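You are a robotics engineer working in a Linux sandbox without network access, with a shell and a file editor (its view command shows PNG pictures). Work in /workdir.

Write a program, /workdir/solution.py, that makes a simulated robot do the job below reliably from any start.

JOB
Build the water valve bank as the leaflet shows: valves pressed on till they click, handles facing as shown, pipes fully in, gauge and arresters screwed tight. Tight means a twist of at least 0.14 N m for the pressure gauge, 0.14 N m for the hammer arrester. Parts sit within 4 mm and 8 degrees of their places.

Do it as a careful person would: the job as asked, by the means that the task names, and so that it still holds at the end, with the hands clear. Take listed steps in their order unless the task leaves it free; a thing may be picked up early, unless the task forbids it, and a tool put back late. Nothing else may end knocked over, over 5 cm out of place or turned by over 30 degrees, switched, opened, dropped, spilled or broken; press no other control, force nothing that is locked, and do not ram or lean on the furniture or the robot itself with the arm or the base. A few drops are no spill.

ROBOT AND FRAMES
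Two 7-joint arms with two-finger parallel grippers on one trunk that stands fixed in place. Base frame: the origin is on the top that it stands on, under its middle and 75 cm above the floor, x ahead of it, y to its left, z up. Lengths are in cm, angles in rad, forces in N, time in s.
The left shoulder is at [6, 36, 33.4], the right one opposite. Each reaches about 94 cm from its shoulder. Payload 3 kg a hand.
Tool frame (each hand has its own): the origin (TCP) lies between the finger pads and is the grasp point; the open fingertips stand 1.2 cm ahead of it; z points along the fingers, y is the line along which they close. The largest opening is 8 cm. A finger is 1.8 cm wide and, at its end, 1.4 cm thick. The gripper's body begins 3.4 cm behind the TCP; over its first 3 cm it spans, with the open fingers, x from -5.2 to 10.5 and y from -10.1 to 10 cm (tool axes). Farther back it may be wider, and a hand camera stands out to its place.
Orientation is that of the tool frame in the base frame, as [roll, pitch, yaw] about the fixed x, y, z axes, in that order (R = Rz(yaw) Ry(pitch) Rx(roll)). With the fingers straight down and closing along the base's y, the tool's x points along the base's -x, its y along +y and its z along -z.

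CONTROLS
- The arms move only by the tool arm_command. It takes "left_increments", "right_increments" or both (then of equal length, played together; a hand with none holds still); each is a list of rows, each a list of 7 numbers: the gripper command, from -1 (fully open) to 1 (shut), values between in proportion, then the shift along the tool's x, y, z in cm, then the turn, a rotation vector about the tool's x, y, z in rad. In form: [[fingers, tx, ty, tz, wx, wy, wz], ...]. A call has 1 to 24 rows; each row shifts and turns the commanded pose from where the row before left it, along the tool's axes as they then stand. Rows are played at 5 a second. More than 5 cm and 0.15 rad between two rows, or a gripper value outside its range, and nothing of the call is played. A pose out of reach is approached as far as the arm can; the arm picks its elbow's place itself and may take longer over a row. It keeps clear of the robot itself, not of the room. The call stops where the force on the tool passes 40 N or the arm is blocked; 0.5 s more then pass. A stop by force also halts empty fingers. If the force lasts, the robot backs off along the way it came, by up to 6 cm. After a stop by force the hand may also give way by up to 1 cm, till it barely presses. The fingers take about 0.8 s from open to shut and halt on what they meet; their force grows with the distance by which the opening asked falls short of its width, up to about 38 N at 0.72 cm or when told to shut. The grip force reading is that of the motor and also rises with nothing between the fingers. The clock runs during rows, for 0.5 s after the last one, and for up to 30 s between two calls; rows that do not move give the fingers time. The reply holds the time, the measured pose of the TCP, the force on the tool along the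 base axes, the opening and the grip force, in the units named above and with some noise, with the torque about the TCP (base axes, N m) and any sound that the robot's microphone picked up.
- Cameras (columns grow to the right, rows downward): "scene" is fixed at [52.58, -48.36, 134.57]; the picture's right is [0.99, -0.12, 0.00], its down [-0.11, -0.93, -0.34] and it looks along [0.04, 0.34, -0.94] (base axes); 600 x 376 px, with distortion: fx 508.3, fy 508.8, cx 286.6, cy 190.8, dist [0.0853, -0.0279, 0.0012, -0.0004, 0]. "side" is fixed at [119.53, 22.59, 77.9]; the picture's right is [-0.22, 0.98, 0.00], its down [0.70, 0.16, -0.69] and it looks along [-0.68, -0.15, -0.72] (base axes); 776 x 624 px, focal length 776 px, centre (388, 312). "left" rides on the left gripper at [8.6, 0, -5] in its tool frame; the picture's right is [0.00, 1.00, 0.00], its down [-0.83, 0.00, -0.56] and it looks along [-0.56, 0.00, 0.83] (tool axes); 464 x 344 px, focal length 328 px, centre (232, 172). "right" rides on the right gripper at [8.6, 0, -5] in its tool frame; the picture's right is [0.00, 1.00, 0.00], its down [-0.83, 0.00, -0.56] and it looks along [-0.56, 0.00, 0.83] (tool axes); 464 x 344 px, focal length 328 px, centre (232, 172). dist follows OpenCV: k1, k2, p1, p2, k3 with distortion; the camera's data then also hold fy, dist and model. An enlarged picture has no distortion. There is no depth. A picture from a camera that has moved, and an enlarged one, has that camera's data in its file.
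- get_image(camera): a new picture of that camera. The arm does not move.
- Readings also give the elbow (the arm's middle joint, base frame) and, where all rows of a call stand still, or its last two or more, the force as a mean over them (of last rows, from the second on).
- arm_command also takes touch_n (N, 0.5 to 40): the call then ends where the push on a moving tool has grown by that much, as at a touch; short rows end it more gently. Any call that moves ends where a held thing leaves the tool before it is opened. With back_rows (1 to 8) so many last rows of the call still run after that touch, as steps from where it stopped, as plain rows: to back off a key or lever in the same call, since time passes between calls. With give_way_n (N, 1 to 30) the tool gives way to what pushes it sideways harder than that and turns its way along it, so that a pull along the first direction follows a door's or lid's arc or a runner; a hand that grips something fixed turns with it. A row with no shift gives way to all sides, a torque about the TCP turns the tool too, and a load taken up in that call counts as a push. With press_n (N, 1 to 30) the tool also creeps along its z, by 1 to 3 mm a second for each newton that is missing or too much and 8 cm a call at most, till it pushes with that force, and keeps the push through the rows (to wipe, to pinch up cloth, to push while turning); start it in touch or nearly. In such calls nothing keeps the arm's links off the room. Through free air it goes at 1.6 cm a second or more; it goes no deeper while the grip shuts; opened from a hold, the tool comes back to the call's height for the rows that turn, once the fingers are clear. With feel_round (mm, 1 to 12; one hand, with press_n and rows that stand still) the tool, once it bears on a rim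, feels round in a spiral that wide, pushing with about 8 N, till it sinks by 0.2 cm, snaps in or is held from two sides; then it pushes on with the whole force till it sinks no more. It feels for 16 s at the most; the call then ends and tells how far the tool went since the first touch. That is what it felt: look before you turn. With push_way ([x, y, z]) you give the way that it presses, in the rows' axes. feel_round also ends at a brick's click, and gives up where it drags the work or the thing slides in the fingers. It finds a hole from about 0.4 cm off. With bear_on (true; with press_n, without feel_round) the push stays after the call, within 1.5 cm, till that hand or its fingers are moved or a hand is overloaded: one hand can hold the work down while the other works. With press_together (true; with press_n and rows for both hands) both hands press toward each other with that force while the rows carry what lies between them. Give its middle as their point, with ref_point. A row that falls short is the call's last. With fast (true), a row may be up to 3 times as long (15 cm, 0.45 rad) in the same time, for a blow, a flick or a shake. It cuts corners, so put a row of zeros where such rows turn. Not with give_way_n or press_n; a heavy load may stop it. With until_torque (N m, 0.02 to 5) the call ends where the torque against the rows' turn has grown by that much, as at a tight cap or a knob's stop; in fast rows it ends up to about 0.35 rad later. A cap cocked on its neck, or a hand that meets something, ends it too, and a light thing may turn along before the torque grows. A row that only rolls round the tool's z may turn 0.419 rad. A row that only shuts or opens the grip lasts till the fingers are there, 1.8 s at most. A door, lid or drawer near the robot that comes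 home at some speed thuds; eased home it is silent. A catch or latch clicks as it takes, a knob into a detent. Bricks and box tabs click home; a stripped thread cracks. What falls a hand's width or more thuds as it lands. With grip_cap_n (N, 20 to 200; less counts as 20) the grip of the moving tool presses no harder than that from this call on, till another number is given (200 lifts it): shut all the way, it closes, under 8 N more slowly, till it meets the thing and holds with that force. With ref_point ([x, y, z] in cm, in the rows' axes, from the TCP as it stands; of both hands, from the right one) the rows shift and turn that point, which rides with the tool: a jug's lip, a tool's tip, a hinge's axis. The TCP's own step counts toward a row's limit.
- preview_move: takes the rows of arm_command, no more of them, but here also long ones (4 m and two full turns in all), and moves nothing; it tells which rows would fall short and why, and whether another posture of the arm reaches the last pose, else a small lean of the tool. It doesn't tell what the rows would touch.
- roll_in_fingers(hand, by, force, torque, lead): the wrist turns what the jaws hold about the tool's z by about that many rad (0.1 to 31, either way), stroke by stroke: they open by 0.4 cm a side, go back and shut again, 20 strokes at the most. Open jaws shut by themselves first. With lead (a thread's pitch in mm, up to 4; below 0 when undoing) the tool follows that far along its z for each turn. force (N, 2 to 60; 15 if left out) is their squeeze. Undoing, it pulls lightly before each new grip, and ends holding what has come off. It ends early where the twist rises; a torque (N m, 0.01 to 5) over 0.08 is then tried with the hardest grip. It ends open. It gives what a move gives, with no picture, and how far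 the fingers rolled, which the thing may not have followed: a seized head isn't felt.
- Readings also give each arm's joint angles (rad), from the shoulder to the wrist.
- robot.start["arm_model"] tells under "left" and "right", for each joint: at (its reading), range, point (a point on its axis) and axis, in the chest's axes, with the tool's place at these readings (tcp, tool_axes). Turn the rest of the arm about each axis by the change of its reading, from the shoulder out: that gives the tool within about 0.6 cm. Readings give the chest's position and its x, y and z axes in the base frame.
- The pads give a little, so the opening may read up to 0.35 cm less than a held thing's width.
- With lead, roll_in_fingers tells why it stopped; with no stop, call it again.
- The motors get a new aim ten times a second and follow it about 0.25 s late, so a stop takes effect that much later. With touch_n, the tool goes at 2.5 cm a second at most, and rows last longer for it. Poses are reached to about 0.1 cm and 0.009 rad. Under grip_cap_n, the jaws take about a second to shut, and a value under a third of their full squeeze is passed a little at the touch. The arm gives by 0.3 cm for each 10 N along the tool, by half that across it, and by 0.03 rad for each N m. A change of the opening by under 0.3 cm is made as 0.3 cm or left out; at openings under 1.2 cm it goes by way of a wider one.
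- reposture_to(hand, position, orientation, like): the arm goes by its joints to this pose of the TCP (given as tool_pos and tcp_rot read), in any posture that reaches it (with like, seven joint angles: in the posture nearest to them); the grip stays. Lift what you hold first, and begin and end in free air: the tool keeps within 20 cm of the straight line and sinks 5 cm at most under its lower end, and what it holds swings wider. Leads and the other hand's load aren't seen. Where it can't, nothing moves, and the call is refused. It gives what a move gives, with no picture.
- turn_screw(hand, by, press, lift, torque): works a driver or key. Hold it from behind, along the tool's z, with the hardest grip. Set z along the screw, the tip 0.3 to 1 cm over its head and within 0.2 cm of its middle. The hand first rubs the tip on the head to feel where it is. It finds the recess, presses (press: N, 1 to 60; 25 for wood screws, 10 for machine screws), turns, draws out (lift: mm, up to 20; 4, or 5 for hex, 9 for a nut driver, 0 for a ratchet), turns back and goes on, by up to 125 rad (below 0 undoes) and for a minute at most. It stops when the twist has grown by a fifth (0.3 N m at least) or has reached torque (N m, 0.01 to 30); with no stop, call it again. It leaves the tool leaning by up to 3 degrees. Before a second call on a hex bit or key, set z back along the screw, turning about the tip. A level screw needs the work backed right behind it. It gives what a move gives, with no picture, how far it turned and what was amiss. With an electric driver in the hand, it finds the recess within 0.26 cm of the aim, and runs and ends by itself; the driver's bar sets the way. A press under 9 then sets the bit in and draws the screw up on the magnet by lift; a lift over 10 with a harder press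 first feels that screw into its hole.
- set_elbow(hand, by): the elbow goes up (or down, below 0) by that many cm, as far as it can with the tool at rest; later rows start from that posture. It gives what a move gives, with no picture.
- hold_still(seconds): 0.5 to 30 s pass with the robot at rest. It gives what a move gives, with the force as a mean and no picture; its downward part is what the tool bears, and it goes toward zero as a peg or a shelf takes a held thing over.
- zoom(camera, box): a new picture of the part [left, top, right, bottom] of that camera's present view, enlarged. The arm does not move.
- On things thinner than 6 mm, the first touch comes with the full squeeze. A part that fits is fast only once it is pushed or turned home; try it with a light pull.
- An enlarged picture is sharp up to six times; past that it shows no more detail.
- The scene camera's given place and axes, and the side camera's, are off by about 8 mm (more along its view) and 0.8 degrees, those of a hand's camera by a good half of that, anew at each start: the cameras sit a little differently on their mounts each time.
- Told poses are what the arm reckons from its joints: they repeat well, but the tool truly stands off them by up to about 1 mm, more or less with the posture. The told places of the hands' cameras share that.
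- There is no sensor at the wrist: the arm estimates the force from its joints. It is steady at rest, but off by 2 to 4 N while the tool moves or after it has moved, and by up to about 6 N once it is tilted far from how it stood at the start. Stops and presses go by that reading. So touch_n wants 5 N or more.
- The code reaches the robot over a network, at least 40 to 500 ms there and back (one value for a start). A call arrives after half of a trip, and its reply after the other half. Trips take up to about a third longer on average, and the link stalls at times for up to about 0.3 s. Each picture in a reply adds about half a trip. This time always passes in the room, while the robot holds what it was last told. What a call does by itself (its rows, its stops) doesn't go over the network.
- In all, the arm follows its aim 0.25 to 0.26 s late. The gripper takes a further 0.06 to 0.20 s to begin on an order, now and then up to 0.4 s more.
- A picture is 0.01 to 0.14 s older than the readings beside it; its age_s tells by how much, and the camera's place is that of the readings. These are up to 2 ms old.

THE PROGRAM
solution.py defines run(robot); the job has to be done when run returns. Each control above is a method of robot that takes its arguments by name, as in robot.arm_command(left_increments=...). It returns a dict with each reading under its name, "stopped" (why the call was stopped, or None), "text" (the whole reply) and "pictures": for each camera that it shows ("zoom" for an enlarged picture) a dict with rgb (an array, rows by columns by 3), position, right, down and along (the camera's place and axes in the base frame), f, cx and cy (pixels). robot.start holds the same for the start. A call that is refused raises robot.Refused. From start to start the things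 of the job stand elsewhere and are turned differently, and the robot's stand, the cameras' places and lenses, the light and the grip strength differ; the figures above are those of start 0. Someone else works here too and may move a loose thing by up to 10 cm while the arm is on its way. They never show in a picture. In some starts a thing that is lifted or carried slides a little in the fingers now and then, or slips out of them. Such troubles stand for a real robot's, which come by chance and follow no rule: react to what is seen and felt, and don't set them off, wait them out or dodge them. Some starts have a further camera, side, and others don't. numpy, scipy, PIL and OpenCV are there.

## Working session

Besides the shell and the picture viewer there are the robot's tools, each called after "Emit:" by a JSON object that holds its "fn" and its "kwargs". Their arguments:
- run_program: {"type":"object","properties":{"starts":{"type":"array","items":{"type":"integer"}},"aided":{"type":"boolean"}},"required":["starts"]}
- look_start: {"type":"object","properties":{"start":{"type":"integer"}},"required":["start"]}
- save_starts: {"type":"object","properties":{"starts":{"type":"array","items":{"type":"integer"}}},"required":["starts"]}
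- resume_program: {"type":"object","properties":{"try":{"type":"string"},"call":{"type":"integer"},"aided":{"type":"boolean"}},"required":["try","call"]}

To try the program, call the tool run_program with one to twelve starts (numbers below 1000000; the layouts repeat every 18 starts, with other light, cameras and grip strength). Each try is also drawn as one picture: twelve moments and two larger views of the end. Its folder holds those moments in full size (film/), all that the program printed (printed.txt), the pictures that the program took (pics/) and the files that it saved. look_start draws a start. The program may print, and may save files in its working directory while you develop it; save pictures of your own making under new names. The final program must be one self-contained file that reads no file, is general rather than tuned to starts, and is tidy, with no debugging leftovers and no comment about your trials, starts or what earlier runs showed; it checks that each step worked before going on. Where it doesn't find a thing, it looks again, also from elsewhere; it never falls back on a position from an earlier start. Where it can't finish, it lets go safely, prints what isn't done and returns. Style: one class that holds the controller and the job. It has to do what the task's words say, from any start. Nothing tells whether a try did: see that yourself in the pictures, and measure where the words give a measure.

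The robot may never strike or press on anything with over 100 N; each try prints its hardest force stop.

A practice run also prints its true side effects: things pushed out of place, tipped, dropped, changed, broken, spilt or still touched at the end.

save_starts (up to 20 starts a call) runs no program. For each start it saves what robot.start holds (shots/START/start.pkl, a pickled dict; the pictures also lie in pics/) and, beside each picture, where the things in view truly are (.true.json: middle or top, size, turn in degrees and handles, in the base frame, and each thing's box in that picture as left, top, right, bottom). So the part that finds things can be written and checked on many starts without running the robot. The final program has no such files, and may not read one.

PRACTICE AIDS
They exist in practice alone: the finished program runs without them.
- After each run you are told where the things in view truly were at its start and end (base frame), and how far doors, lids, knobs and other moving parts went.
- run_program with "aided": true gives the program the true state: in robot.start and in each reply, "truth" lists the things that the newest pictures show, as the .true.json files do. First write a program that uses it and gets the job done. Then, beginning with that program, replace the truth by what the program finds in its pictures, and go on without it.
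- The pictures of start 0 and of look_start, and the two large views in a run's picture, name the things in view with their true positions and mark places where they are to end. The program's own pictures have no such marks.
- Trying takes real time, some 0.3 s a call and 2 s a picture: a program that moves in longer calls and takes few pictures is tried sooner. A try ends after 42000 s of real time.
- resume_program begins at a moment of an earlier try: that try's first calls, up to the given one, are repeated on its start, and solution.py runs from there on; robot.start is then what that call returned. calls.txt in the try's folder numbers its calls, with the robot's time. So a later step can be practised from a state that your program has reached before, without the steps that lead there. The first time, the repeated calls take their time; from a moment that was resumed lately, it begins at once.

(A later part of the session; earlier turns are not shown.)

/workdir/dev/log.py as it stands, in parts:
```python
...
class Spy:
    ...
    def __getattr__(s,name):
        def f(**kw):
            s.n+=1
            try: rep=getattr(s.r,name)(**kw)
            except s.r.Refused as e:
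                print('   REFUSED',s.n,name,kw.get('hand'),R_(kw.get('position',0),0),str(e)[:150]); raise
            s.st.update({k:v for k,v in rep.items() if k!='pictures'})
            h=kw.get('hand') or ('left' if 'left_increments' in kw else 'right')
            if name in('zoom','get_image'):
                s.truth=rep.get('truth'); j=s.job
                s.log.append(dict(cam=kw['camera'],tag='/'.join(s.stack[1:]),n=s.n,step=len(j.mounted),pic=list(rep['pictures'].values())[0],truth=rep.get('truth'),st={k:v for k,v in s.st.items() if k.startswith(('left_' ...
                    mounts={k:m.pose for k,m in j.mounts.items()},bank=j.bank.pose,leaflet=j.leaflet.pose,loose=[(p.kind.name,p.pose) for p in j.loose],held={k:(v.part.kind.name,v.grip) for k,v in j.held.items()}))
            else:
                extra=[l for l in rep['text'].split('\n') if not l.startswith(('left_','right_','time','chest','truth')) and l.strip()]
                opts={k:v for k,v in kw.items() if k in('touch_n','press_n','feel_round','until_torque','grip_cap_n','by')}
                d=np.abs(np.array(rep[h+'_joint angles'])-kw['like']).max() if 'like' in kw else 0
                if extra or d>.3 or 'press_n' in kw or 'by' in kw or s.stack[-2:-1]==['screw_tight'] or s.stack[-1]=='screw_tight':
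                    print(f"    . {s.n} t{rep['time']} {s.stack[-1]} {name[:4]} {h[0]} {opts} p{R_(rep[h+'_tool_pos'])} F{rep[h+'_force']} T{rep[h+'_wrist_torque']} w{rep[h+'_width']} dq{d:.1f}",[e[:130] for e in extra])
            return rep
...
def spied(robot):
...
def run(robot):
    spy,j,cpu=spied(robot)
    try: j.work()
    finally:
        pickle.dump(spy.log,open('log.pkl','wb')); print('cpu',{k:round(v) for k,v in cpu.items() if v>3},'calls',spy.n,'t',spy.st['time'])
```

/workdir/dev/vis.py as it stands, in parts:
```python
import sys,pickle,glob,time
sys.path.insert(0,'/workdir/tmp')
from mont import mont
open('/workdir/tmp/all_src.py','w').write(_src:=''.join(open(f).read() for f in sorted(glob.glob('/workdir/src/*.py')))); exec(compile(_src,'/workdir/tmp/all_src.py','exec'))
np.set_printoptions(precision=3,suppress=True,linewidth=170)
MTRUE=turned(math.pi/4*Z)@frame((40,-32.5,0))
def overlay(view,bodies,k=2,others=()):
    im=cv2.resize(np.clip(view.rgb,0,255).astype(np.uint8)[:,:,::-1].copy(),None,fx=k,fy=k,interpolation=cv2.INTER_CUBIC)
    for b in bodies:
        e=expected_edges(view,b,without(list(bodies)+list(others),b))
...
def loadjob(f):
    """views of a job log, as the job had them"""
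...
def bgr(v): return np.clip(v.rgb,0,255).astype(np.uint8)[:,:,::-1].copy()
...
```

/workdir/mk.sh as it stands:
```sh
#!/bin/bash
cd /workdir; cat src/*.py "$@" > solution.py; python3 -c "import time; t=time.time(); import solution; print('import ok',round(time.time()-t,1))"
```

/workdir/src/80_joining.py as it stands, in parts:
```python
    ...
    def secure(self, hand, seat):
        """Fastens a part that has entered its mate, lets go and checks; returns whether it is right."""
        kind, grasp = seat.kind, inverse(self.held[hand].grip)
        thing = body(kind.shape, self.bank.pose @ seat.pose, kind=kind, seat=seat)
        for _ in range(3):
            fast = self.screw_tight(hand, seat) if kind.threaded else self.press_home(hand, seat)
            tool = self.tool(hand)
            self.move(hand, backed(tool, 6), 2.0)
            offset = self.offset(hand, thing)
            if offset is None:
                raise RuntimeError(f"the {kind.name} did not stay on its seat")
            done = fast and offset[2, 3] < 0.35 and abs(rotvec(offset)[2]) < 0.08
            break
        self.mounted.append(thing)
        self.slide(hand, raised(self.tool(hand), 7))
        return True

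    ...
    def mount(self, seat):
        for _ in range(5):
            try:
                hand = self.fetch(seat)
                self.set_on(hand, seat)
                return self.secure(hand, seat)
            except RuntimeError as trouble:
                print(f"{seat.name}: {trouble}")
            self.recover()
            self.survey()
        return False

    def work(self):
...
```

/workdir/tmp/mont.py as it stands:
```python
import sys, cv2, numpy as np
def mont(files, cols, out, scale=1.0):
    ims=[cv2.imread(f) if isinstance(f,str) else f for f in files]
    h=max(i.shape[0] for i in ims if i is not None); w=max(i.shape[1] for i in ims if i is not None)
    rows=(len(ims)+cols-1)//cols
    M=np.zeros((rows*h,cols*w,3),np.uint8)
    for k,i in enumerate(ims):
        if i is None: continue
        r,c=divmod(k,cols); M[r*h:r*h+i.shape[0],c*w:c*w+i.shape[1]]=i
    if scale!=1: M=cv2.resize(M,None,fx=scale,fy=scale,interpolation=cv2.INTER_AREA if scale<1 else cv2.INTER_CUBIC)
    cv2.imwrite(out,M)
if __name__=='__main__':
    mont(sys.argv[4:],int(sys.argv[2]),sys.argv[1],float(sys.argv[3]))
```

View /workdir/start0/pics/000_side.png

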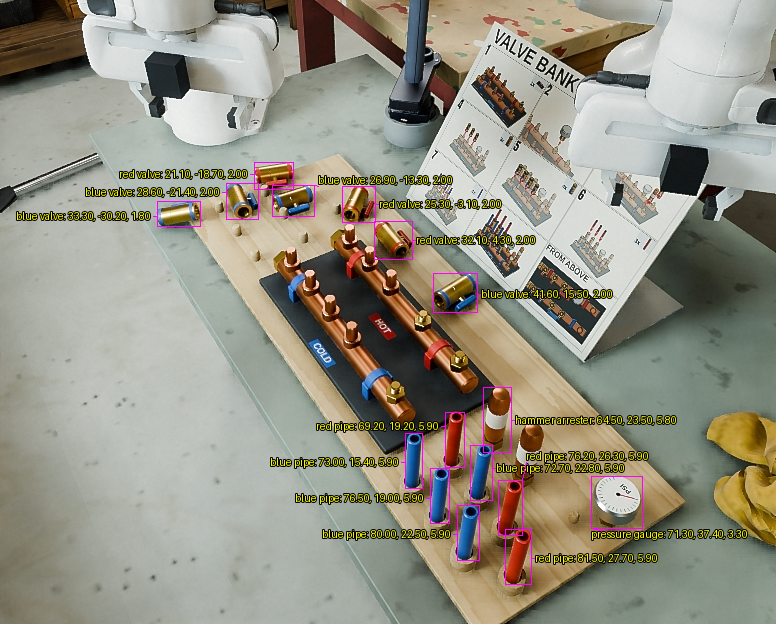

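```bash
cd /workdir && ls runs | tail -20; ls runs/013_start4; grep -v "joints allow" runs/013_start4/printed.txt | cut -c1-220 | head -40; cat tmp/d2.py; ls shots
```

```text
002_start0
003_start4
004_start4
005_start4
006_start0
007_start0
008_start0
009_start0
010_start4
011_start100
012_start112
012_start114
012_start116
012_start117
012_start119
012_start120
012_start122
012_start125
013_start4
calls.txt
film
film.png
log.pkl
pics
printed.txt
solution.py
  bank [0.0, -0.09, -0.0] 0.0001 {'scene': np.True_, 'right': [0.5, -0.02, 0.27], 'left': [-0.61, 0.22, -0.51], 'side': np.True_} leaflet [-1.6, 23.3] True
  survey 54 missing [] [('rv', [-26.0, 9.0], 0.63)]
== gauge on the HOT bar call 54 t104.4 cpu 47
  plan ('left', 'gauge', [37.9, 7.8, 3.3], 'use', 0, 'w', 5.0, 6.6, 'lean', 0.01, 'cost', 0.02) 0.7s
  glance 57 True err[0.24, 0.07, 0.18] y-56.0 t0 loose 17 of 17
  glance 59 False err[9.14, 4.97, 0.08] y-65.0 t83 loose 16 of 17
  plan None 0.0s
   !! 87 work/mount/fetch/survey/peer/travel the right arm cannot reach there fit 0.03
  survey 119 missing ['gauge'] [('bv', [-41.0, 11.0], 0.75), ('rv', [-26.0, 9.0], 0.61)]
  plan None 0.0s
  plan None 0.0s
   !! 119 work/mount/fetch no gauge could be taken fit 0.4
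gauge on the HOT bar: no gauge could be taken
   !! 145 work/mount/survey/peer/travel the right arm cannot reach there fit 0.37
  survey 177 missing ['gauge'] [('rv', [-26.0, 9.0], 0.61)]
  plan None 0.0s
   !! 203 work/mount/fetch/survey/peer/travel the right arm cannot reach there fit 0.12
  survey 235 missing ['gauge'] [('bv', [-41.0, 11.0], 0.74), ('rv', [-26.0, 9.0], 0.61)]
  plan None 0.0s
  plan None 0.0s
   !! 235 work/mount/fetch no gauge could be taken fit 0.34
gauge on the HOT bar: no gauge could be taken
   !! 261 work/mount/survey/peer/travel the right arm cannot reach there fit 0.28
  survey 293 missing ['gauge'] [('bv', [-41.0, 11.0], 0.74), ('rv', [-26.0, 9.0], 0.61)]
  plan None 0.0s
   !! 319 work/mount/fetch/survey/peer/travel the right arm cannot reach there fit 0.33
  survey 351 missing ['gauge'] [('bv', [-41.0, 11.0], 0.74), ('rv', [-26.0, 9.0], 0.62)]
  plan None 0.0s
  plan None 0.0s
   !! 351 work/mount/fetch no gauge could be taken fit 0.36
gauge on the HOT bar: no gauge could be taken
   !! 377 work/mount/survey/peer/travel the right arm cannot reach there fit 0.01
  survey 409 missing ['gauge'] [('rv', [-26.0, 9.0], 0.62)]
  plan None 0.0s
   !! 435 work/mount/fetch/survey/peer/travel the right arm cannot reach there fit 0.14
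  survey 467 missing ['gauge'] [('rv', [-26.0, 9.0], 0.6)]
  plan None 0.0s
  plan None 0.0s
   !! 467 work/mount/fetch no gauge could be taken fit 0.33
gauge on the HOT bar: no gauge could be taken
exec(open('/workdir/dev/vis.py').read())
V=loadjob('runs/013_start4/log.pkl'); ims=[]
for v in V:
    t=[t for t in v.truth if 'gauge' in t['name']]
    if not t or not 52<v.n<120: continue
    c=np.array(t[0]['centre']); p=project(v,c); s=scale_at(v,c)
    if in_picture(v,p,15) and (v.cam=='left' or v.n<70):
        print(v.n,v.cam,round(s,1),t[0]); A=np.array([[30/s,0,150-p[0]*30/s],[0,30/s,150-p[1]*30/s]])
        ims.append(cv2.warpAffine(bgr(v),A,(300,300),flags=cv2.INTER_CUBIC))
mont(ims,6,'tmp/m.png')
0
1
10
11
12
13
14
15
16
17
2
3
4
5
6
7
8
9
```

```bash
cd /workdir && grep "joints allow" runs/013_start4/printed.txt | head -2 | cut -c1-400
python3 - <<'E'
s=open('dev/log.py').read()
s=s.replace("and l.strip()]","and l.strip() and 'joints allow' not in l]")
s=s.replace("""    spy,j,cpu=spied(robot)
    try: j.work()
    finally:
""","""    import sys
    spy,j,cpu=spied(robot); out=sys.stdout; sys.stdout=open('trace.txt','w',buffering=1)
    try: j.work()
    except Exception: traceback.print_exc(file=sys.stdout)
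    finally:
        sys.stdout.close(); sys.stdout=out; L=open('trace.txt').read().split('\\n')
        print('troubles',sum('!!' in l for l in L),[l[:110] for l in L if '!!' in l][:4]); print(L[-2][:200])
""")
open('dev/log.py','w').write(s)
s=open('src/80_joining.py').read()
s=s.replace("for _ in range(5):\n            try:","for _ in range(3):\n            try:")
open('src/80_joining.py','w').write(s)
E
./mk.sh dev/log.py
```

```text
    . 1 t1.4 work arm_ l {} p[51.23, 39.32, 41.53] F[-0.6, -2.3, -0.5] T[0.39, -0.17, -0.23] w7.99 dq0.0 ["left joints allow a turn about the tool's z of: [3.665, -2.269]"]
    . 3 t5.8 work arm_ r {} p[54.15, -14.94, 37.24] F[-0.5, 0.3, 0.4] T[-0.13, -0.22, 0.05] w7.99 dq0.0 ["right joints allow a turn about the tool's z of: [1.571, -4.014]"]
import ok 1.1
```

Emit:
{"fn": "run_program", "kwargs": {"starts": [0,100], "aided": true}}

```text
start 0: the program ran to its end; ended at 575 s after 229 calls; force stops 0; side effects: none; picture: runs/014_start0/film.png
truly, at the start (base frame, cm): blue pipe middle [73.0, 15.4, 5.9], turned 45.0 degrees; blue pipe middle [80.0, 22.5, 5.9], turned 45.0 degrees; blue pipe middle [72.7, 22.8, 5.9], turned 45.0 degrees; blue pipe middle [76.5, 19.0, 5.9], turned 45.0 degrees; red pipe middle [69.2, 19.2, 5.9], turned 45.0 degrees; red pipe middle [76.2, 26.3, 5.9], turned 45.0 degrees; red pipe middle [81.5, 27.7, 5.9], turned 45.0 degrees; blue valve middle [33.3, -30.2, 1.8], turned -113.0 degrees; blue valve middle [41.6, 15.5, 2.0], turned 54.0 degrees; blue valve middle [26.9, -13.3, 2.0], turned 42.0 degrees; blue valve middle [28.6, -21.4, 2.0], turned 125.0 degrees; red valve middle [21.1, -18.7, 2.0], turned 29.0 degrees; red valve middle [32.1, 4.3, 2.0], turned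 132.0 degrees; red valve middle [25.3, -3.1, 2.0], turned 88.0 degrees; pressure gauge middle [71.3, 37.4, 3.3], turned -130.0 degrees; hammer arrester middle [64.5, 23.5, 5.8], turned 45.0 degrees
truly, at the end (base frame, cm): blue pipe middle [73.0, 15.4, 5.9], turned 45.0 degrees; blue pipe middle [80.0, 22.5, 5.9], turned 45.0 degrees; blue pipe middle [72.7, 22.8, 5.9], turned 45.0 degrees; blue pipe middle [76.5, 18.9, 5.9], turned 45.0 degrees; red pipe middle [69.2, 19.2, 5.9], turned 45.0 degrees; red pipe middle [76.2, 26.3, 5.9], turned 45.0 degrees; red pipe middle [81.5, 27.7, 5.9], turned 45.0 degrees; blue valve middle [33.3, -30.2, 1.8], turned -113.0 degrees; blue valve middle [41.6, 15.4, 2.0], turned 54.0 degrees; blue valve middle [26.9, -13.3, 2.0], turned 42.0 degrees; blue valve middle [28.5, -21.4, 2.0], turned 125.0 degrees; red valve middle [21.1, -18.7, 2.0], turned 29.0 degrees; red valve middle [32.1, 4.3, 2.0], turned 132.0 degrees; red valve middle [25.3, -3.1, 2.0], turned 88.0 degrees; pressure gauge middle [51.6, 36.8, 2.4], turned 40.0 degrees; hammer arrester middle [64.5, 23.5, 5.8], turned 45.0 degrees
troubles 4 ['   !! 81 work/mount/fetch no gauge could be taken fit 0.63', '   !! 111 work/mount/fetch/pick/check_hold the gauge is not in the left hand as it should be fit 0.18', '   !! 168 work/mount/secure the gauge did not stay on its seat fit 0.09', '   !! 197 work/mount/survey/peer/travel the right arm cannot reach there fit 0.51']
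Not done: gauge on the HOT bar, arrester on the HOT bar, arrester on the COLD bar, red valve at port 1, red valve at port 2, red valve at port 3, blue valve at port 1, blue valve at port 2, blue valve
cpu {'travel': 9, 'align_fixed_cameras': 7, 'peer': 5, 'calibrate': 12, 'survey': 203, 'glance': 8, 'pick': 9, 'fetch': 51, 'mount': 184, 'work': 231} calls 229 t 575.3

start 100: the program ran to its end; ended at 393 s after 182 calls; force stops 0; side effects: none; picture: runs/014_start100/film.png
truly, at the start (base frame, cm): blue pipe middle [73.0, 15.4, 5.9], turned 45.0 degrees; blue pipe middle [80.0, 22.5, 5.9], turned 45.0 degrees; blue pipe middle [72.7, 22.8, 5.9], turned 45.0 degrees; blue pipe middle [76.5, 19.0, 5.9], turned 45.0 degrees; red pipe middle [69.1, 19.3, 5.9], turned 45.0 degrees; red pipe middle [76.2, 26.3, 5.9], turned 45.0 degrees; red pipe middle [81.4, 27.8, 5.9], turned 45.0 degrees; blue valve middle [24.0, -12.9, 2.0], turned 14.0 degrees; blue valve middle [25.3, 3.0, 2.0], turned 47.0 degrees; blue valve middle [40.0, -23.7, 1.8], turned -23.0 degrees; blue valve middle [32.2, -30.9, 1.4], turned -47.0 degrees; red valve middle [15.8, -7.9, 2.0], turned 141.0 degrees; red valve middle [36.8, -10.7, 2.1], turned 147.0 degrees; red valve middle [21.7, -2.1, 2.0], turned 83.0 degrees; pressure gauge middle [66.9, 40.8, 3.3], turned 127.0 degrees; hammer arrester middle [64.5, 23.5, 5.8], turned 45.0 degrees
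truly, at the end (base frame, cm): blue pipe middle [73.0, 15.5, 5.9], turned 45.0 degrees; blue pipe middle [80.1, 22.5, 5.9], turned 45.0 degrees; blue pipe middle [72.7, 22.8, 5.9], turned 45.0 degrees; blue pipe middle [76.5, 19.0, 5.9], turned 45.0 degrees; red pipe middle [69.2, 19.3, 5.9], turned 45.0 degrees; red pipe middle [76.2, 26.3, 5.9], turned 45.0 degrees; red pipe middle [81.5, 27.8, 5.9], turned 45.0 degrees; blue valve middle [24.0, -12.9, 2.0], turned 14.0 degrees; blue valve middle [25.3, 3.1, 2.0], turned 47.0 degrees; blue valve middle [40.1, -23.7, 1.8], turned -24.0 degrees; blue valve middle [32.2, -30.9, 1.4], turned -47.0 degrees; red valve middle [15.8, -7.9, 2.0], turned 141.0 degrees; red valve middle [36.9, -10.7, 2.1], turned 147.0 degrees; red valve middle [21.7, -2.1, 2.0], turned 83.0 degrees; pressure gauge middle [67.9, 39.5, 3.3], turned 80.0 degrees; hammer arrester middle [64.5, 23.5, 5.8], turned 45.0 degrees
troubles 3 ['   !! 72 work/mount/set_on/aim/check_hold the gauge is not in the left hand as it should be fit 0.4', '   !! 109 work/mount/set_on/aim/check_hold the gauge is not in the left hand as it should be fit 0.4', '   !! 160 work/mount/set_on/aim/check_hold the gauge is not in the left hand as it should be fit 0.18']
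Not done: gauge on the HOT bar, arrester on the HOT bar, arrester on the COLD bar, red valve at port 1, red valve at port 2, red valve at port 3, blue valve at port 1, blue valve at port 2, blue valve
cpu {'travel': 6, 'align_fixed_cameras': 7, 'calibrate': 12, 'survey': 112, 'glance': 8, 'pick': 9, 'fetch': 11, 'set_on': 4, 'put_down': 5, 'recover': 5, 'mount': 110, 'work': 144} calls 182 t 392.6
```

```bash
cd /workdir && cut -c1-260 runs/014_start0/trace.txt; echo; cut -c1-260 runs/014_start100/trace.txt
```

```text
  bank [-0.1, 0.13, -0.0] 0.0015 {'scene': np.True_, 'right': [0.57, -0.56, -0.44], 'left': [0.16, -0.64, -0.54], 'side': np.True_} leaflet [-3.3, 21.7] True
  survey 54 missing [] [('gg', [37.0, 9.0], 0.65)]
== gauge on the HOT bar call 54 t95.0 cpu 48
  plan ('left', 'gauge', [36.8, 9.3, 2.9], 'use', 0, 'w', 5.0, 6.6, 'lean', 0.2, 'cost', 0.51) 0.5s
  glance 57 True err[-0.62, 0.36, -0.17] y-130.0 t0 loose 17 of 17
  glance 59 False err[-0.62, 0.36, -0.17] y-130.0 t0 loose 16 of 17
  plan None 0.0s
  survey 77 missing [] [('gg', [37.0, 9.0], 0.68)]
  plan ('left', 'gauge', [36.7, 9.3, 2.9], 'use', 0, 'w', 5.0, 6.6, 'lean', 0.19, 'cost', 0.49) 0.7s
  glance 80 False err[-0.64, 0.38, -0.43] y-130.0 t0 loose 16 of 17
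  plan None 0.0s
  plan None 0.0s
   !! 81 work/mount/fetch no gauge could be taken fit 0.63
gauge on the HOT bar: no gauge could be taken
  survey 100 missing [] [('gg', [37.0, 9.0], 0.67)]
  plan ('left', 'gauge', [36.8, 9.3, 2.9], 'use', 0, 'w', 5.0, 6.6, 'lean', 0.2, 'cost', 0.6) 0.5s
  glance 103 True err[-0.46, 0.3, -0.1] y-130.0 t0 loose 17 of 17
  glance 105 True err[-0.64, -0.01, 0.1] y-130.0 t0 loose 17 of 17
   !! 111 work/mount/fetch/pick/check_hold the gauge is not in the left hand as it should be fit 0.18
gauge on the HOT bar: the gauge is not in the left hand as it should be
    . 116 t286.1 put_down arm_ l {'touch_n': 6} p[55.93, 28.61, 4.89] F[-0.4, 2.6, -0.4] T[-0.39, -0.21, -0.02] w5.21 dq0.0 ["stopped in row 12 (left hand): the force on the tool changed by as much as was asked; the commanded pose now lies on the row's lin"]
  survey 136 missing [] []
  plan ('left', 'gauge', [18.9, 12.8, 3.3], 'use', 0, 'w', 5.0, 6.6, 'lean', 0.01, 'cost', 0.02) 0.5s
  glance 139 True err[-0.29, 0.15, 0.15] y153.0 t0 loose 17 of 17
  glance 141 True err[-0.26, 0.14, 0.19] y153.0 t0 loose 17 of 17
  hold 147 pick m0.67 w4.99 tcp[0.0, 0.6, 4.26] ax[-0.062, -0.008, -0.998] err[-0.07, -0.29, -0.31] y153.0 t1
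  hold 149 set_on m0.60 w4.99 tcp[-0.08, 1.06, 4.46] ax[-0.088, -0.012, -0.996] err[-0.5, -0.55, -0.53] y108.0 t4
  hold 151 aim m0.64 w4.99 tcp[-0.07, 1.39, 4.63] ax[-0.12, -0.012, -0.993] err[-0.75, -0.62, -0.71] y108.0 t4
   aim m0.73 part-seat [-0.29, -0.43, 3.68] local [-0.0, 0.1, 0.01] spin [-0.048, 0.032, 0.0]
  hold 153 aim m0.72 w4.99 tcp[-0.14, 1.78, 4.82] ax[-0.165, -0.006, -0.986] err[-0.95, -0.92, -0.93] y109.0 t7
   aim m0.69 part-seat [-0.24, -0.14, 2.16] local [0.01, 0.1, 0.01] spin [-0.045, 0.015, 0.0]
    . 156 t388.4 set_on arm_ l {'press_n': 8, 'feel_round': 2} p[52.71, 13.78, 11.53] F[2.7, 0.2, 7.9] T[-0.15, 0.23, 0.1] w4.99 dq0.0 ['the left tool went since the first touch: [-0.02, -0.03, -0.01]']
  hold 157 aim m0.56 w4.99 tcp[-0.13, 1.71, 4.78] ax[-0.137, -0.005, -0.991] err[-0.95, -0.87, -0.81] y108.0 t10
   aim m0.68 part-seat [-0.0, -0.04, 0.27] local [0.01, 0.1, 0.03] spin [0.022, -0.012, 0.0]
    . 158 t414.5 screw_tight roll l {'by': 6.28} p[52.22, 13.61, 11.03] F[0.1, 1.1, -0.6] T[-0.18, -0.02, 0.02] w0.0 dq0.0 ['fingers rolled: 2.269', 'strokes: 2', 'stopped: the grip shut on nothing']
    . 159 t416.7 screw_tight roll l {'by': 6.28} p[52.22, 13.61, 11.03] F[0.1, 1.1, -0.6] T[-0.18, -0.02, 0.02] w0.0 dq0.0 ['fingers rolled: 0.0', 'strokes: 0', 'stopped: the jaws are shut, and hold nothing']
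    . 160 t418.9 screw_tight roll l {'by': 6.28} p[52.22, 13.61, 11.03] F[0.1, 0.9, -0.6] T[-0.17, -0.02, 0.02] w0.0 dq0.0 ['fingers rolled: 0.0', 'strokes: 0', 'stopped: the jaws are shut, and hold nothing']
    . 161 t421.2 screw_tight roll l {'by': 6.28} p[52.22, 13.61, 11.03] F[0.1, 1.0, -0.4] T[-0.18, -0.03, 0.02] w0.0 dq0.0 ['fingers rolled: 0.0', 'strokes: 0', 'stopped: the jaws are shut, and hold nothing']
    . 162 t423.5 screw_tight roll l {'by': 6.28} p[52.22, 13.61, 11.03] F[0.2, 1.2, -0.6] T[-0.2, -0.01, 0.02] w0.0 dq0.0 ['fingers rolled: 0.0', 'strokes: 0', 'stopped: the jaws are shut, and hold nothing']
    . 163 t425.7 screw_tight roll l {'by': 6.28} p[52.22, 13.61, 11.03] F[0.3, 1.1, -0.6] T[-0.19, 0.0, 0.02] w0.0 dq0.0 ['fingers rolled: 0.0', 'strokes: 0', 'stopped: the jaws are shut, and hold nothing']
    . 164 t426.7 screw_tight arm_ l {'grip_cap_n': 20} p[52.22, 13.61, 11.03] F[0.2, 1.2, -0.6] T[-0.2, -0.01, 0.02] w0.0 dq0.0 []
    . 165 t429.6 screw_tight arm_ l {} p[52.17, 13.64, 11.04] F[0.0, -0.3, -0.4] T[-0.07, 0.0, -0.02] w0.0 dq0.0 []
    . 166 t431.2 screw_tight arm_ l {} p[52.17, 13.64, 11.03] F[-0.1, -0.2, -0.3] T[-0.06, -0.01, -0.02] w6.17 dq0.0 []
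  offset 168 m0.09 False err[-0.08, -24.48, 6.5] y40.0 t180
   !! 168 work/mount/secure the gauge did not stay on its seat fit 0.09
gauge on the HOT bar: the gauge did not stay on its seat
   !! 197 work/mount/survey/peer/travel the right arm cannot reach there fit 0.51
  survey 229 missing ['gauge'] []
Not done: gauge on the HOT bar, arrester on the HOT bar, arrester on the COLD bar, red valve at port 1, red valve at port 2, red valve at port 3, blue valve at port 1, blue valve at port 2, blue valve at port 3, blue valve at port 4, red pipe at port 1, red pi

  bank [-0.12, -0.08, -0.0] -0.0002 {'scene': np.True_, 'right': [-0.49, -0.49, -0.42], 'left': [-0.19, 0.49, 0.54], 'side': np.False_} leaflet [-8.1, 24.5] True
  survey 51 missing [] [('bv', [-29.0, -12.0], 0.63)]
== gauge on the HOT bar call 51 t82.3 cpu 35
  plan ('left', 'gauge', [36.2, 14.0, 3.4], 'use', 0, 'w', 5.0, 6.6, 'lean', 0.01, 'cost', 0.02) 0.5s
  glance 54 True err[0.02, -0.03, 0.2] y127.0 t0 loose 17 of 17
  glance 56 True err[0.01, 0.04, 0.23] y127.0 t0 loose 17 of 17
  hold 62 pick m0.83 w4.95 tcp[0.05, 0.07, 3.87] ax[-0.007, -0.0, -1.0] err[-0.07, -0.07, 0.14] y127.0 t0
  hold 64 set_on m0.59 w4.95 tcp[-0.0, 0.33, 4.07] ax[-0.027, 0.005, -1.0] err[-0.21, -0.22, 0.01] y82.0 t0
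  hold 66 aim m0.46 w4.95 tcp[-0.01, 0.25, 3.98] ax[-0.019, 0.002, -1.0] err[-0.09, -0.14, 0.09] y82.0 t1
   aim m0.72 part-seat [-0.07, -0.19, 4.06] local [0.03, 0.01, 0.04] spin [-0.008, 0.006, 0.0]
  hold 68 aim m0.55 w4.95 tcp[0.04, 0.51, 4.14] ax[0.001, 0.01, -1.0] err[-0.4, -0.3, -0.05] y82.0 t1
   aim m0.71 part-seat [-0.35, -0.2, 2.2] local [0.04, 0.02, 0.05] spin [0.006, -0.018, -0.0]
    . 70 t130.1 set_on arm_ l {'touch_n': 6} p[52.15, 12.46, 11.76] F[-1.2, -0.1, 0.0] T[0.21, -0.37, -0.04] w4.95 dq0.0 ["stopped in row 4 (left hand): the force on the tool changed by as much as was asked; the commanded pose now lies on the row's line"]
    . 71 t136.0 set_on arm_ l {'press_n': 8, 'feel_round': 2} p[51.72, 12.32, 11.16] F[0.6, -0.3, 0.6] T[0.16, -0.11, 0.11] w4.93 dq0.0 ['the left tool went since the first touch: [-0.43, -0.15, -0.61]', 'stopped in row 8 (left hand): it sank and bears again, 
   !! 72 work/mount/set_on/aim/check_hold the gauge is not in the left hand as it should be fit 0.4
gauge on the HOT bar: the gauge is not in the left hand as it should be
    . 77 t147.2 put_down arm_ l {'touch_n': 6} p[55.93, 28.92, 5.19] F[1.2, 0.0, -0.2] T[0.16, -0.1, 0.05] w4.91 dq0.0 ["stopped in row 12 (left hand): the force on the tool changed by as much as was asked; the commanded pose now lies on the row's lin"]
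  survey 94 missing [] [('bv', [-29.0, -12.0], 0.62)]
  plan ('left', 'gauge', [19.7, 13.9, 3.6], 'use', 0, 'w', 5.0, 6.6, 'lean', 0.0, 'cost', 0.02) 0.5s
  glance 97 True err[0.0, 0.04, 0.31] y170.0 t0 loose 17 of 17
  glance 99 True err[-0.01, 0.02, 0.26] y170.0 t0 loose 17 of 17
  hold 105 pick m0.79 w4.91 tcp[0.06, 0.1, 3.91] ax[-0.01, -0.005, -1.0] err[-0.05, -0.13, 0.16] y169.0 t0
  hold 107 set_on m0.58 w4.91 tcp[-0.02, 0.15, 3.97] ax[-0.024, -0.007, -1.0] err[-0.05, -0.15, 0.11] y124.0 t0
   !! 109 work/mount/set_on/aim/check_hold the gauge is not in the left hand as it should be fit 0.4
gauge on the HOT bar: the gauge is not in the left hand as it should be
    . 114 t234.4 put_down arm_ l {'touch_n': 6} p[56.08, 28.57, 4.97] F[-0.2, -1.5, 0.6] T[0.26, -0.02, 0.05] w4.91 dq0.0 ["stopped in row 13 (left hand): the force on the tool changed by as much as was asked; the commanded pose now lies on the row's lin"]
  survey 131 missing [] [('bv', [-29.0, -12.0], 0.64)]
  plan ('left', 'gauge', [19.7, 12.9, 3.4], 'use', 0, 'w', 5.0, 6.6, 'lean', 0.0, 'cost', 0.02) 0.5s
  glance 134 True err[-0.07, -0.04, 0.26] y-146.0 t0 loose 17 of 17
  glance 136 True err[-0.06, -0.03, 0.25] y-146.0 t0 loose 17 of 17
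  hold 142 pick m0.77 w4.9 tcp[0.05, 0.15, 4.03] ax[-0.008, 0.007, -1.0] err[-0.02, -0.13, 0.08] y-146.0 t0
  hold 144 set_on m0.52 w4.9 tcp[0.01, 0.24, 4.14] ax[-0.029, 0.003, -1.0] err[-0.09, -0.12, -0.04] y169.0 t1
  hold 146 aim m0.46 w4.9 tcp[-0.08, -0.32, 2.84] ax[0.222, 0.004, -0.975] err[0.24, 0.06, 1.2] y169.0 t0
   aim m0.21 part-seat [0.0, -0.26, 5.22] local [-0.01, 0.08, 0.14] spin [0.162, -0.161, -0.0]
  hold 148 aim m0.58 w4.9 tcp[-0.01, -0.29, 2.95] ax[0.188, 0.004, -0.982] err[0.03, -0.05, 1.17] y168.0 t13
   aim m0.19 part-seat [0.02, 0.18, 2.25] local [0.01, -0.04, 0.22] spin [-0.021, 0.028, -0.0]
    . 150 t316.1 set_on arm_ l {'touch_n': 6} p[51.42, 11.85, 11.54] F[-0.8, -1.9, -0.5] T[0.25, -0.19, -0.03] w4.9 dq0.0 ["stopped in row 2 (left hand): the force on the tool changed by as much as was asked; the commanded pose now lies on the row's line"]
    . 151 t333.2 set_on arm_ l {'press_n': 8, 'feel_round': 2} p[51.43, 11.84, 11.53] F[-4.9, -5.6, 9.5] T[0.07, -0.1, -0.03] w4.9 dq0.0 ['the left tool went since the first touch: [0.01, -0.01, 0.0]']
  hold 152 aim m0.51 w4.9 tcp[-0.01, -0.34, 2.73] ax[0.206, 0.002, -0.979] err[-0.02, -0.04, 1.29] y168.0 t11
   aim m0.21 part-seat [-0.01, -0.11, 2.05] local [-0.0, -0.03, 0.24] spin [0.018, -0.011, 0.0]
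  hold 154 aim m0.53 w4.9 tcp[-0.02, -0.34, 2.68] ax[0.21, -0.001, -0.978] err[0.01, -0.02, 1.41] y167.0 t11
   aim m0.20 part-seat [0.03, 0.16, 3.77] local [-0.01, 0.01, 0.15] spin [0.022, -0.013, 0.0]
  hold 156 aim m0.47 w4.9 tcp[-0.03, -0.35, 2.73] ax[0.2, -0.002, -0.98] err[0.02, -0.08, 1.36] y167.0 t13
   aim m0.22 part-seat [0.04, 0.02, 2.26] local [0.03, -0.04, 0.29] spin [-0.009, 0.003, 0.0]
    . 158 t338.3 set_on arm_ l {'touch_n': 6} p[51.44, 11.86, 11.45] F[0.2, -2.1, -0.7] T[0.25, -0.08, 0.06] w4.9 dq0.0 ["stopped in row 3 (left hand): the force on the tool changed by as much as was asked; the commanded pose now lies on the row's line"]
    . 159 t355.4 set_on arm_ l {'press_n': 8, 'feel_round': 3} p[51.31, 11.63, 11.36] F[-1.0, -1.9, 5.4] T[0.17, -0.26, -0.03] w4.9 dq0.0 ['the left tool went since the first touch: [-0.12, -0.26, -0.07]']
   !! 160 work/mount/set_on/aim/check_hold the gauge is not in the left hand as it should be fit 0.18
gauge on the HOT bar: the gauge is not in the left hand as it should be
    . 165 t368.1 put_down arm_ l {'touch_n': 6} p[67.28, 40.14, 5.09] F[-1.4, -0.1, 1.0] T[0.17, -0.18, -0.05] w4.9 dq0.0 ["stopped in row 5 (left hand): the force on the tool changed by as much as was asked; the commanded pose now lies on the row's line"]
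  survey 182 missing [] [('bv', [-29.0, -12.0], 0.61)]
Not done: gauge on the HOT bar, arrester on the HOT bar, arrester on the COLD bar, red valve at port 1, red valve at port 2, red valve at port 3, blue valve at port 1, blue valve at port 2, blue valve at port 3, blue valve at port 4, red pipe at port 1, red pi
```

View /workdir/runs/014_start0/film.png

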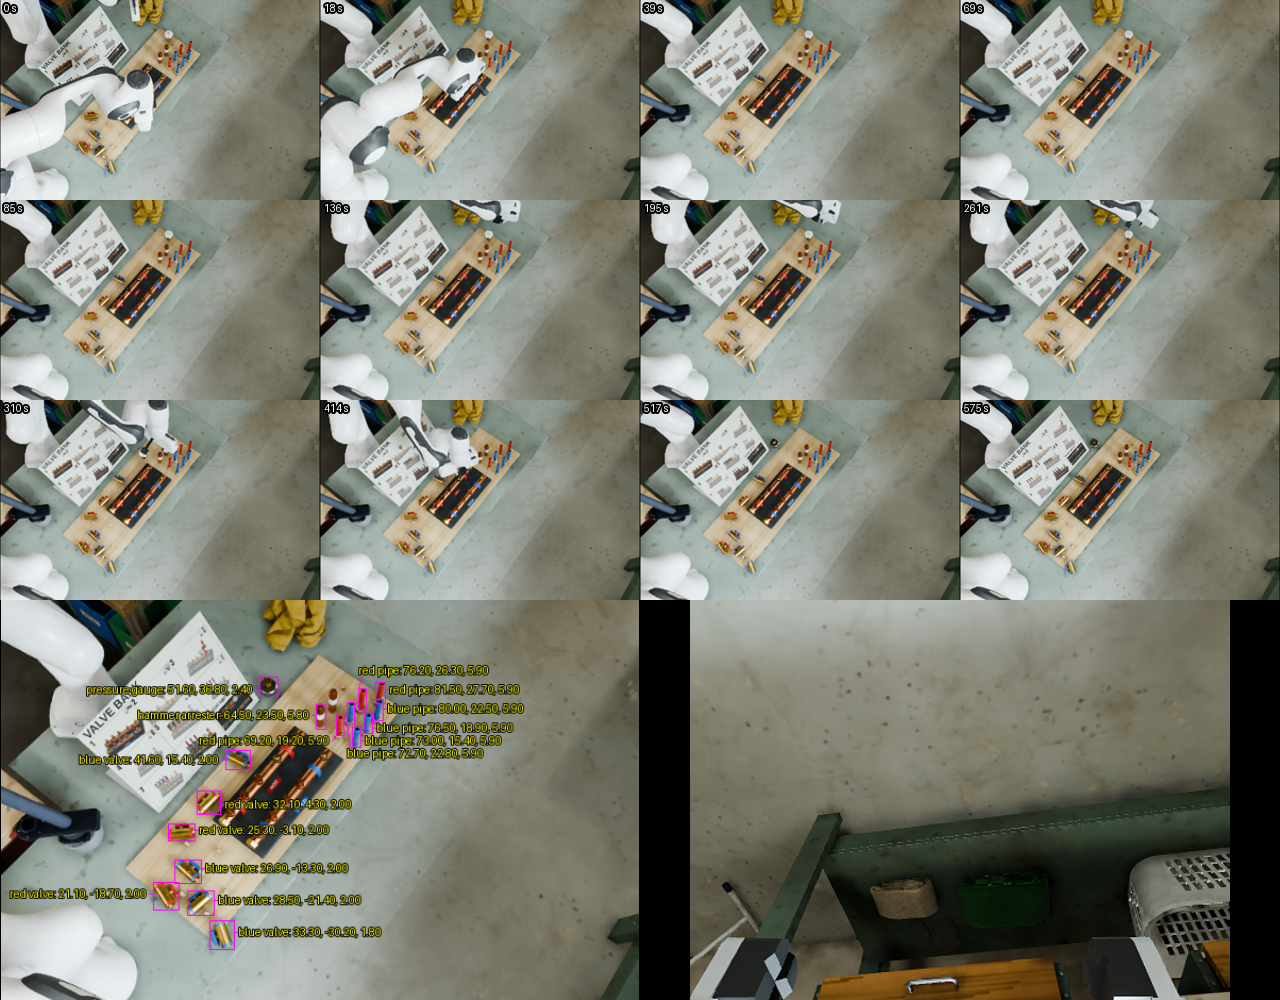

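```bash
cd /workdir && export OMP_NUM_THREADS=1 && cat > tmp/d3.py <<'E'
exec(open('/workdir/dev/vis.py').read())
ims=[]
for f,ns in(('runs/014_start0/log.pkl',(57,59,147,153)),('runs/014_start100/log.pkl',(56,62,68,72,146))):
    for v in loadjob(f):
        if v.n in ns:
            im=cv2.resize(bgr(v),None,fx=1.25,fy=1.25,interpolation=cv2.INTER_CUBIC); cv2.putText(im,f'{f[9:-8]} {v.n}',(5,20),0,.6,(0,255,0),2); ims.append(im)
mont(ims,3,'tmp/m.png')
E
python3 tmp/d3.py
```

```text
(no output)
```

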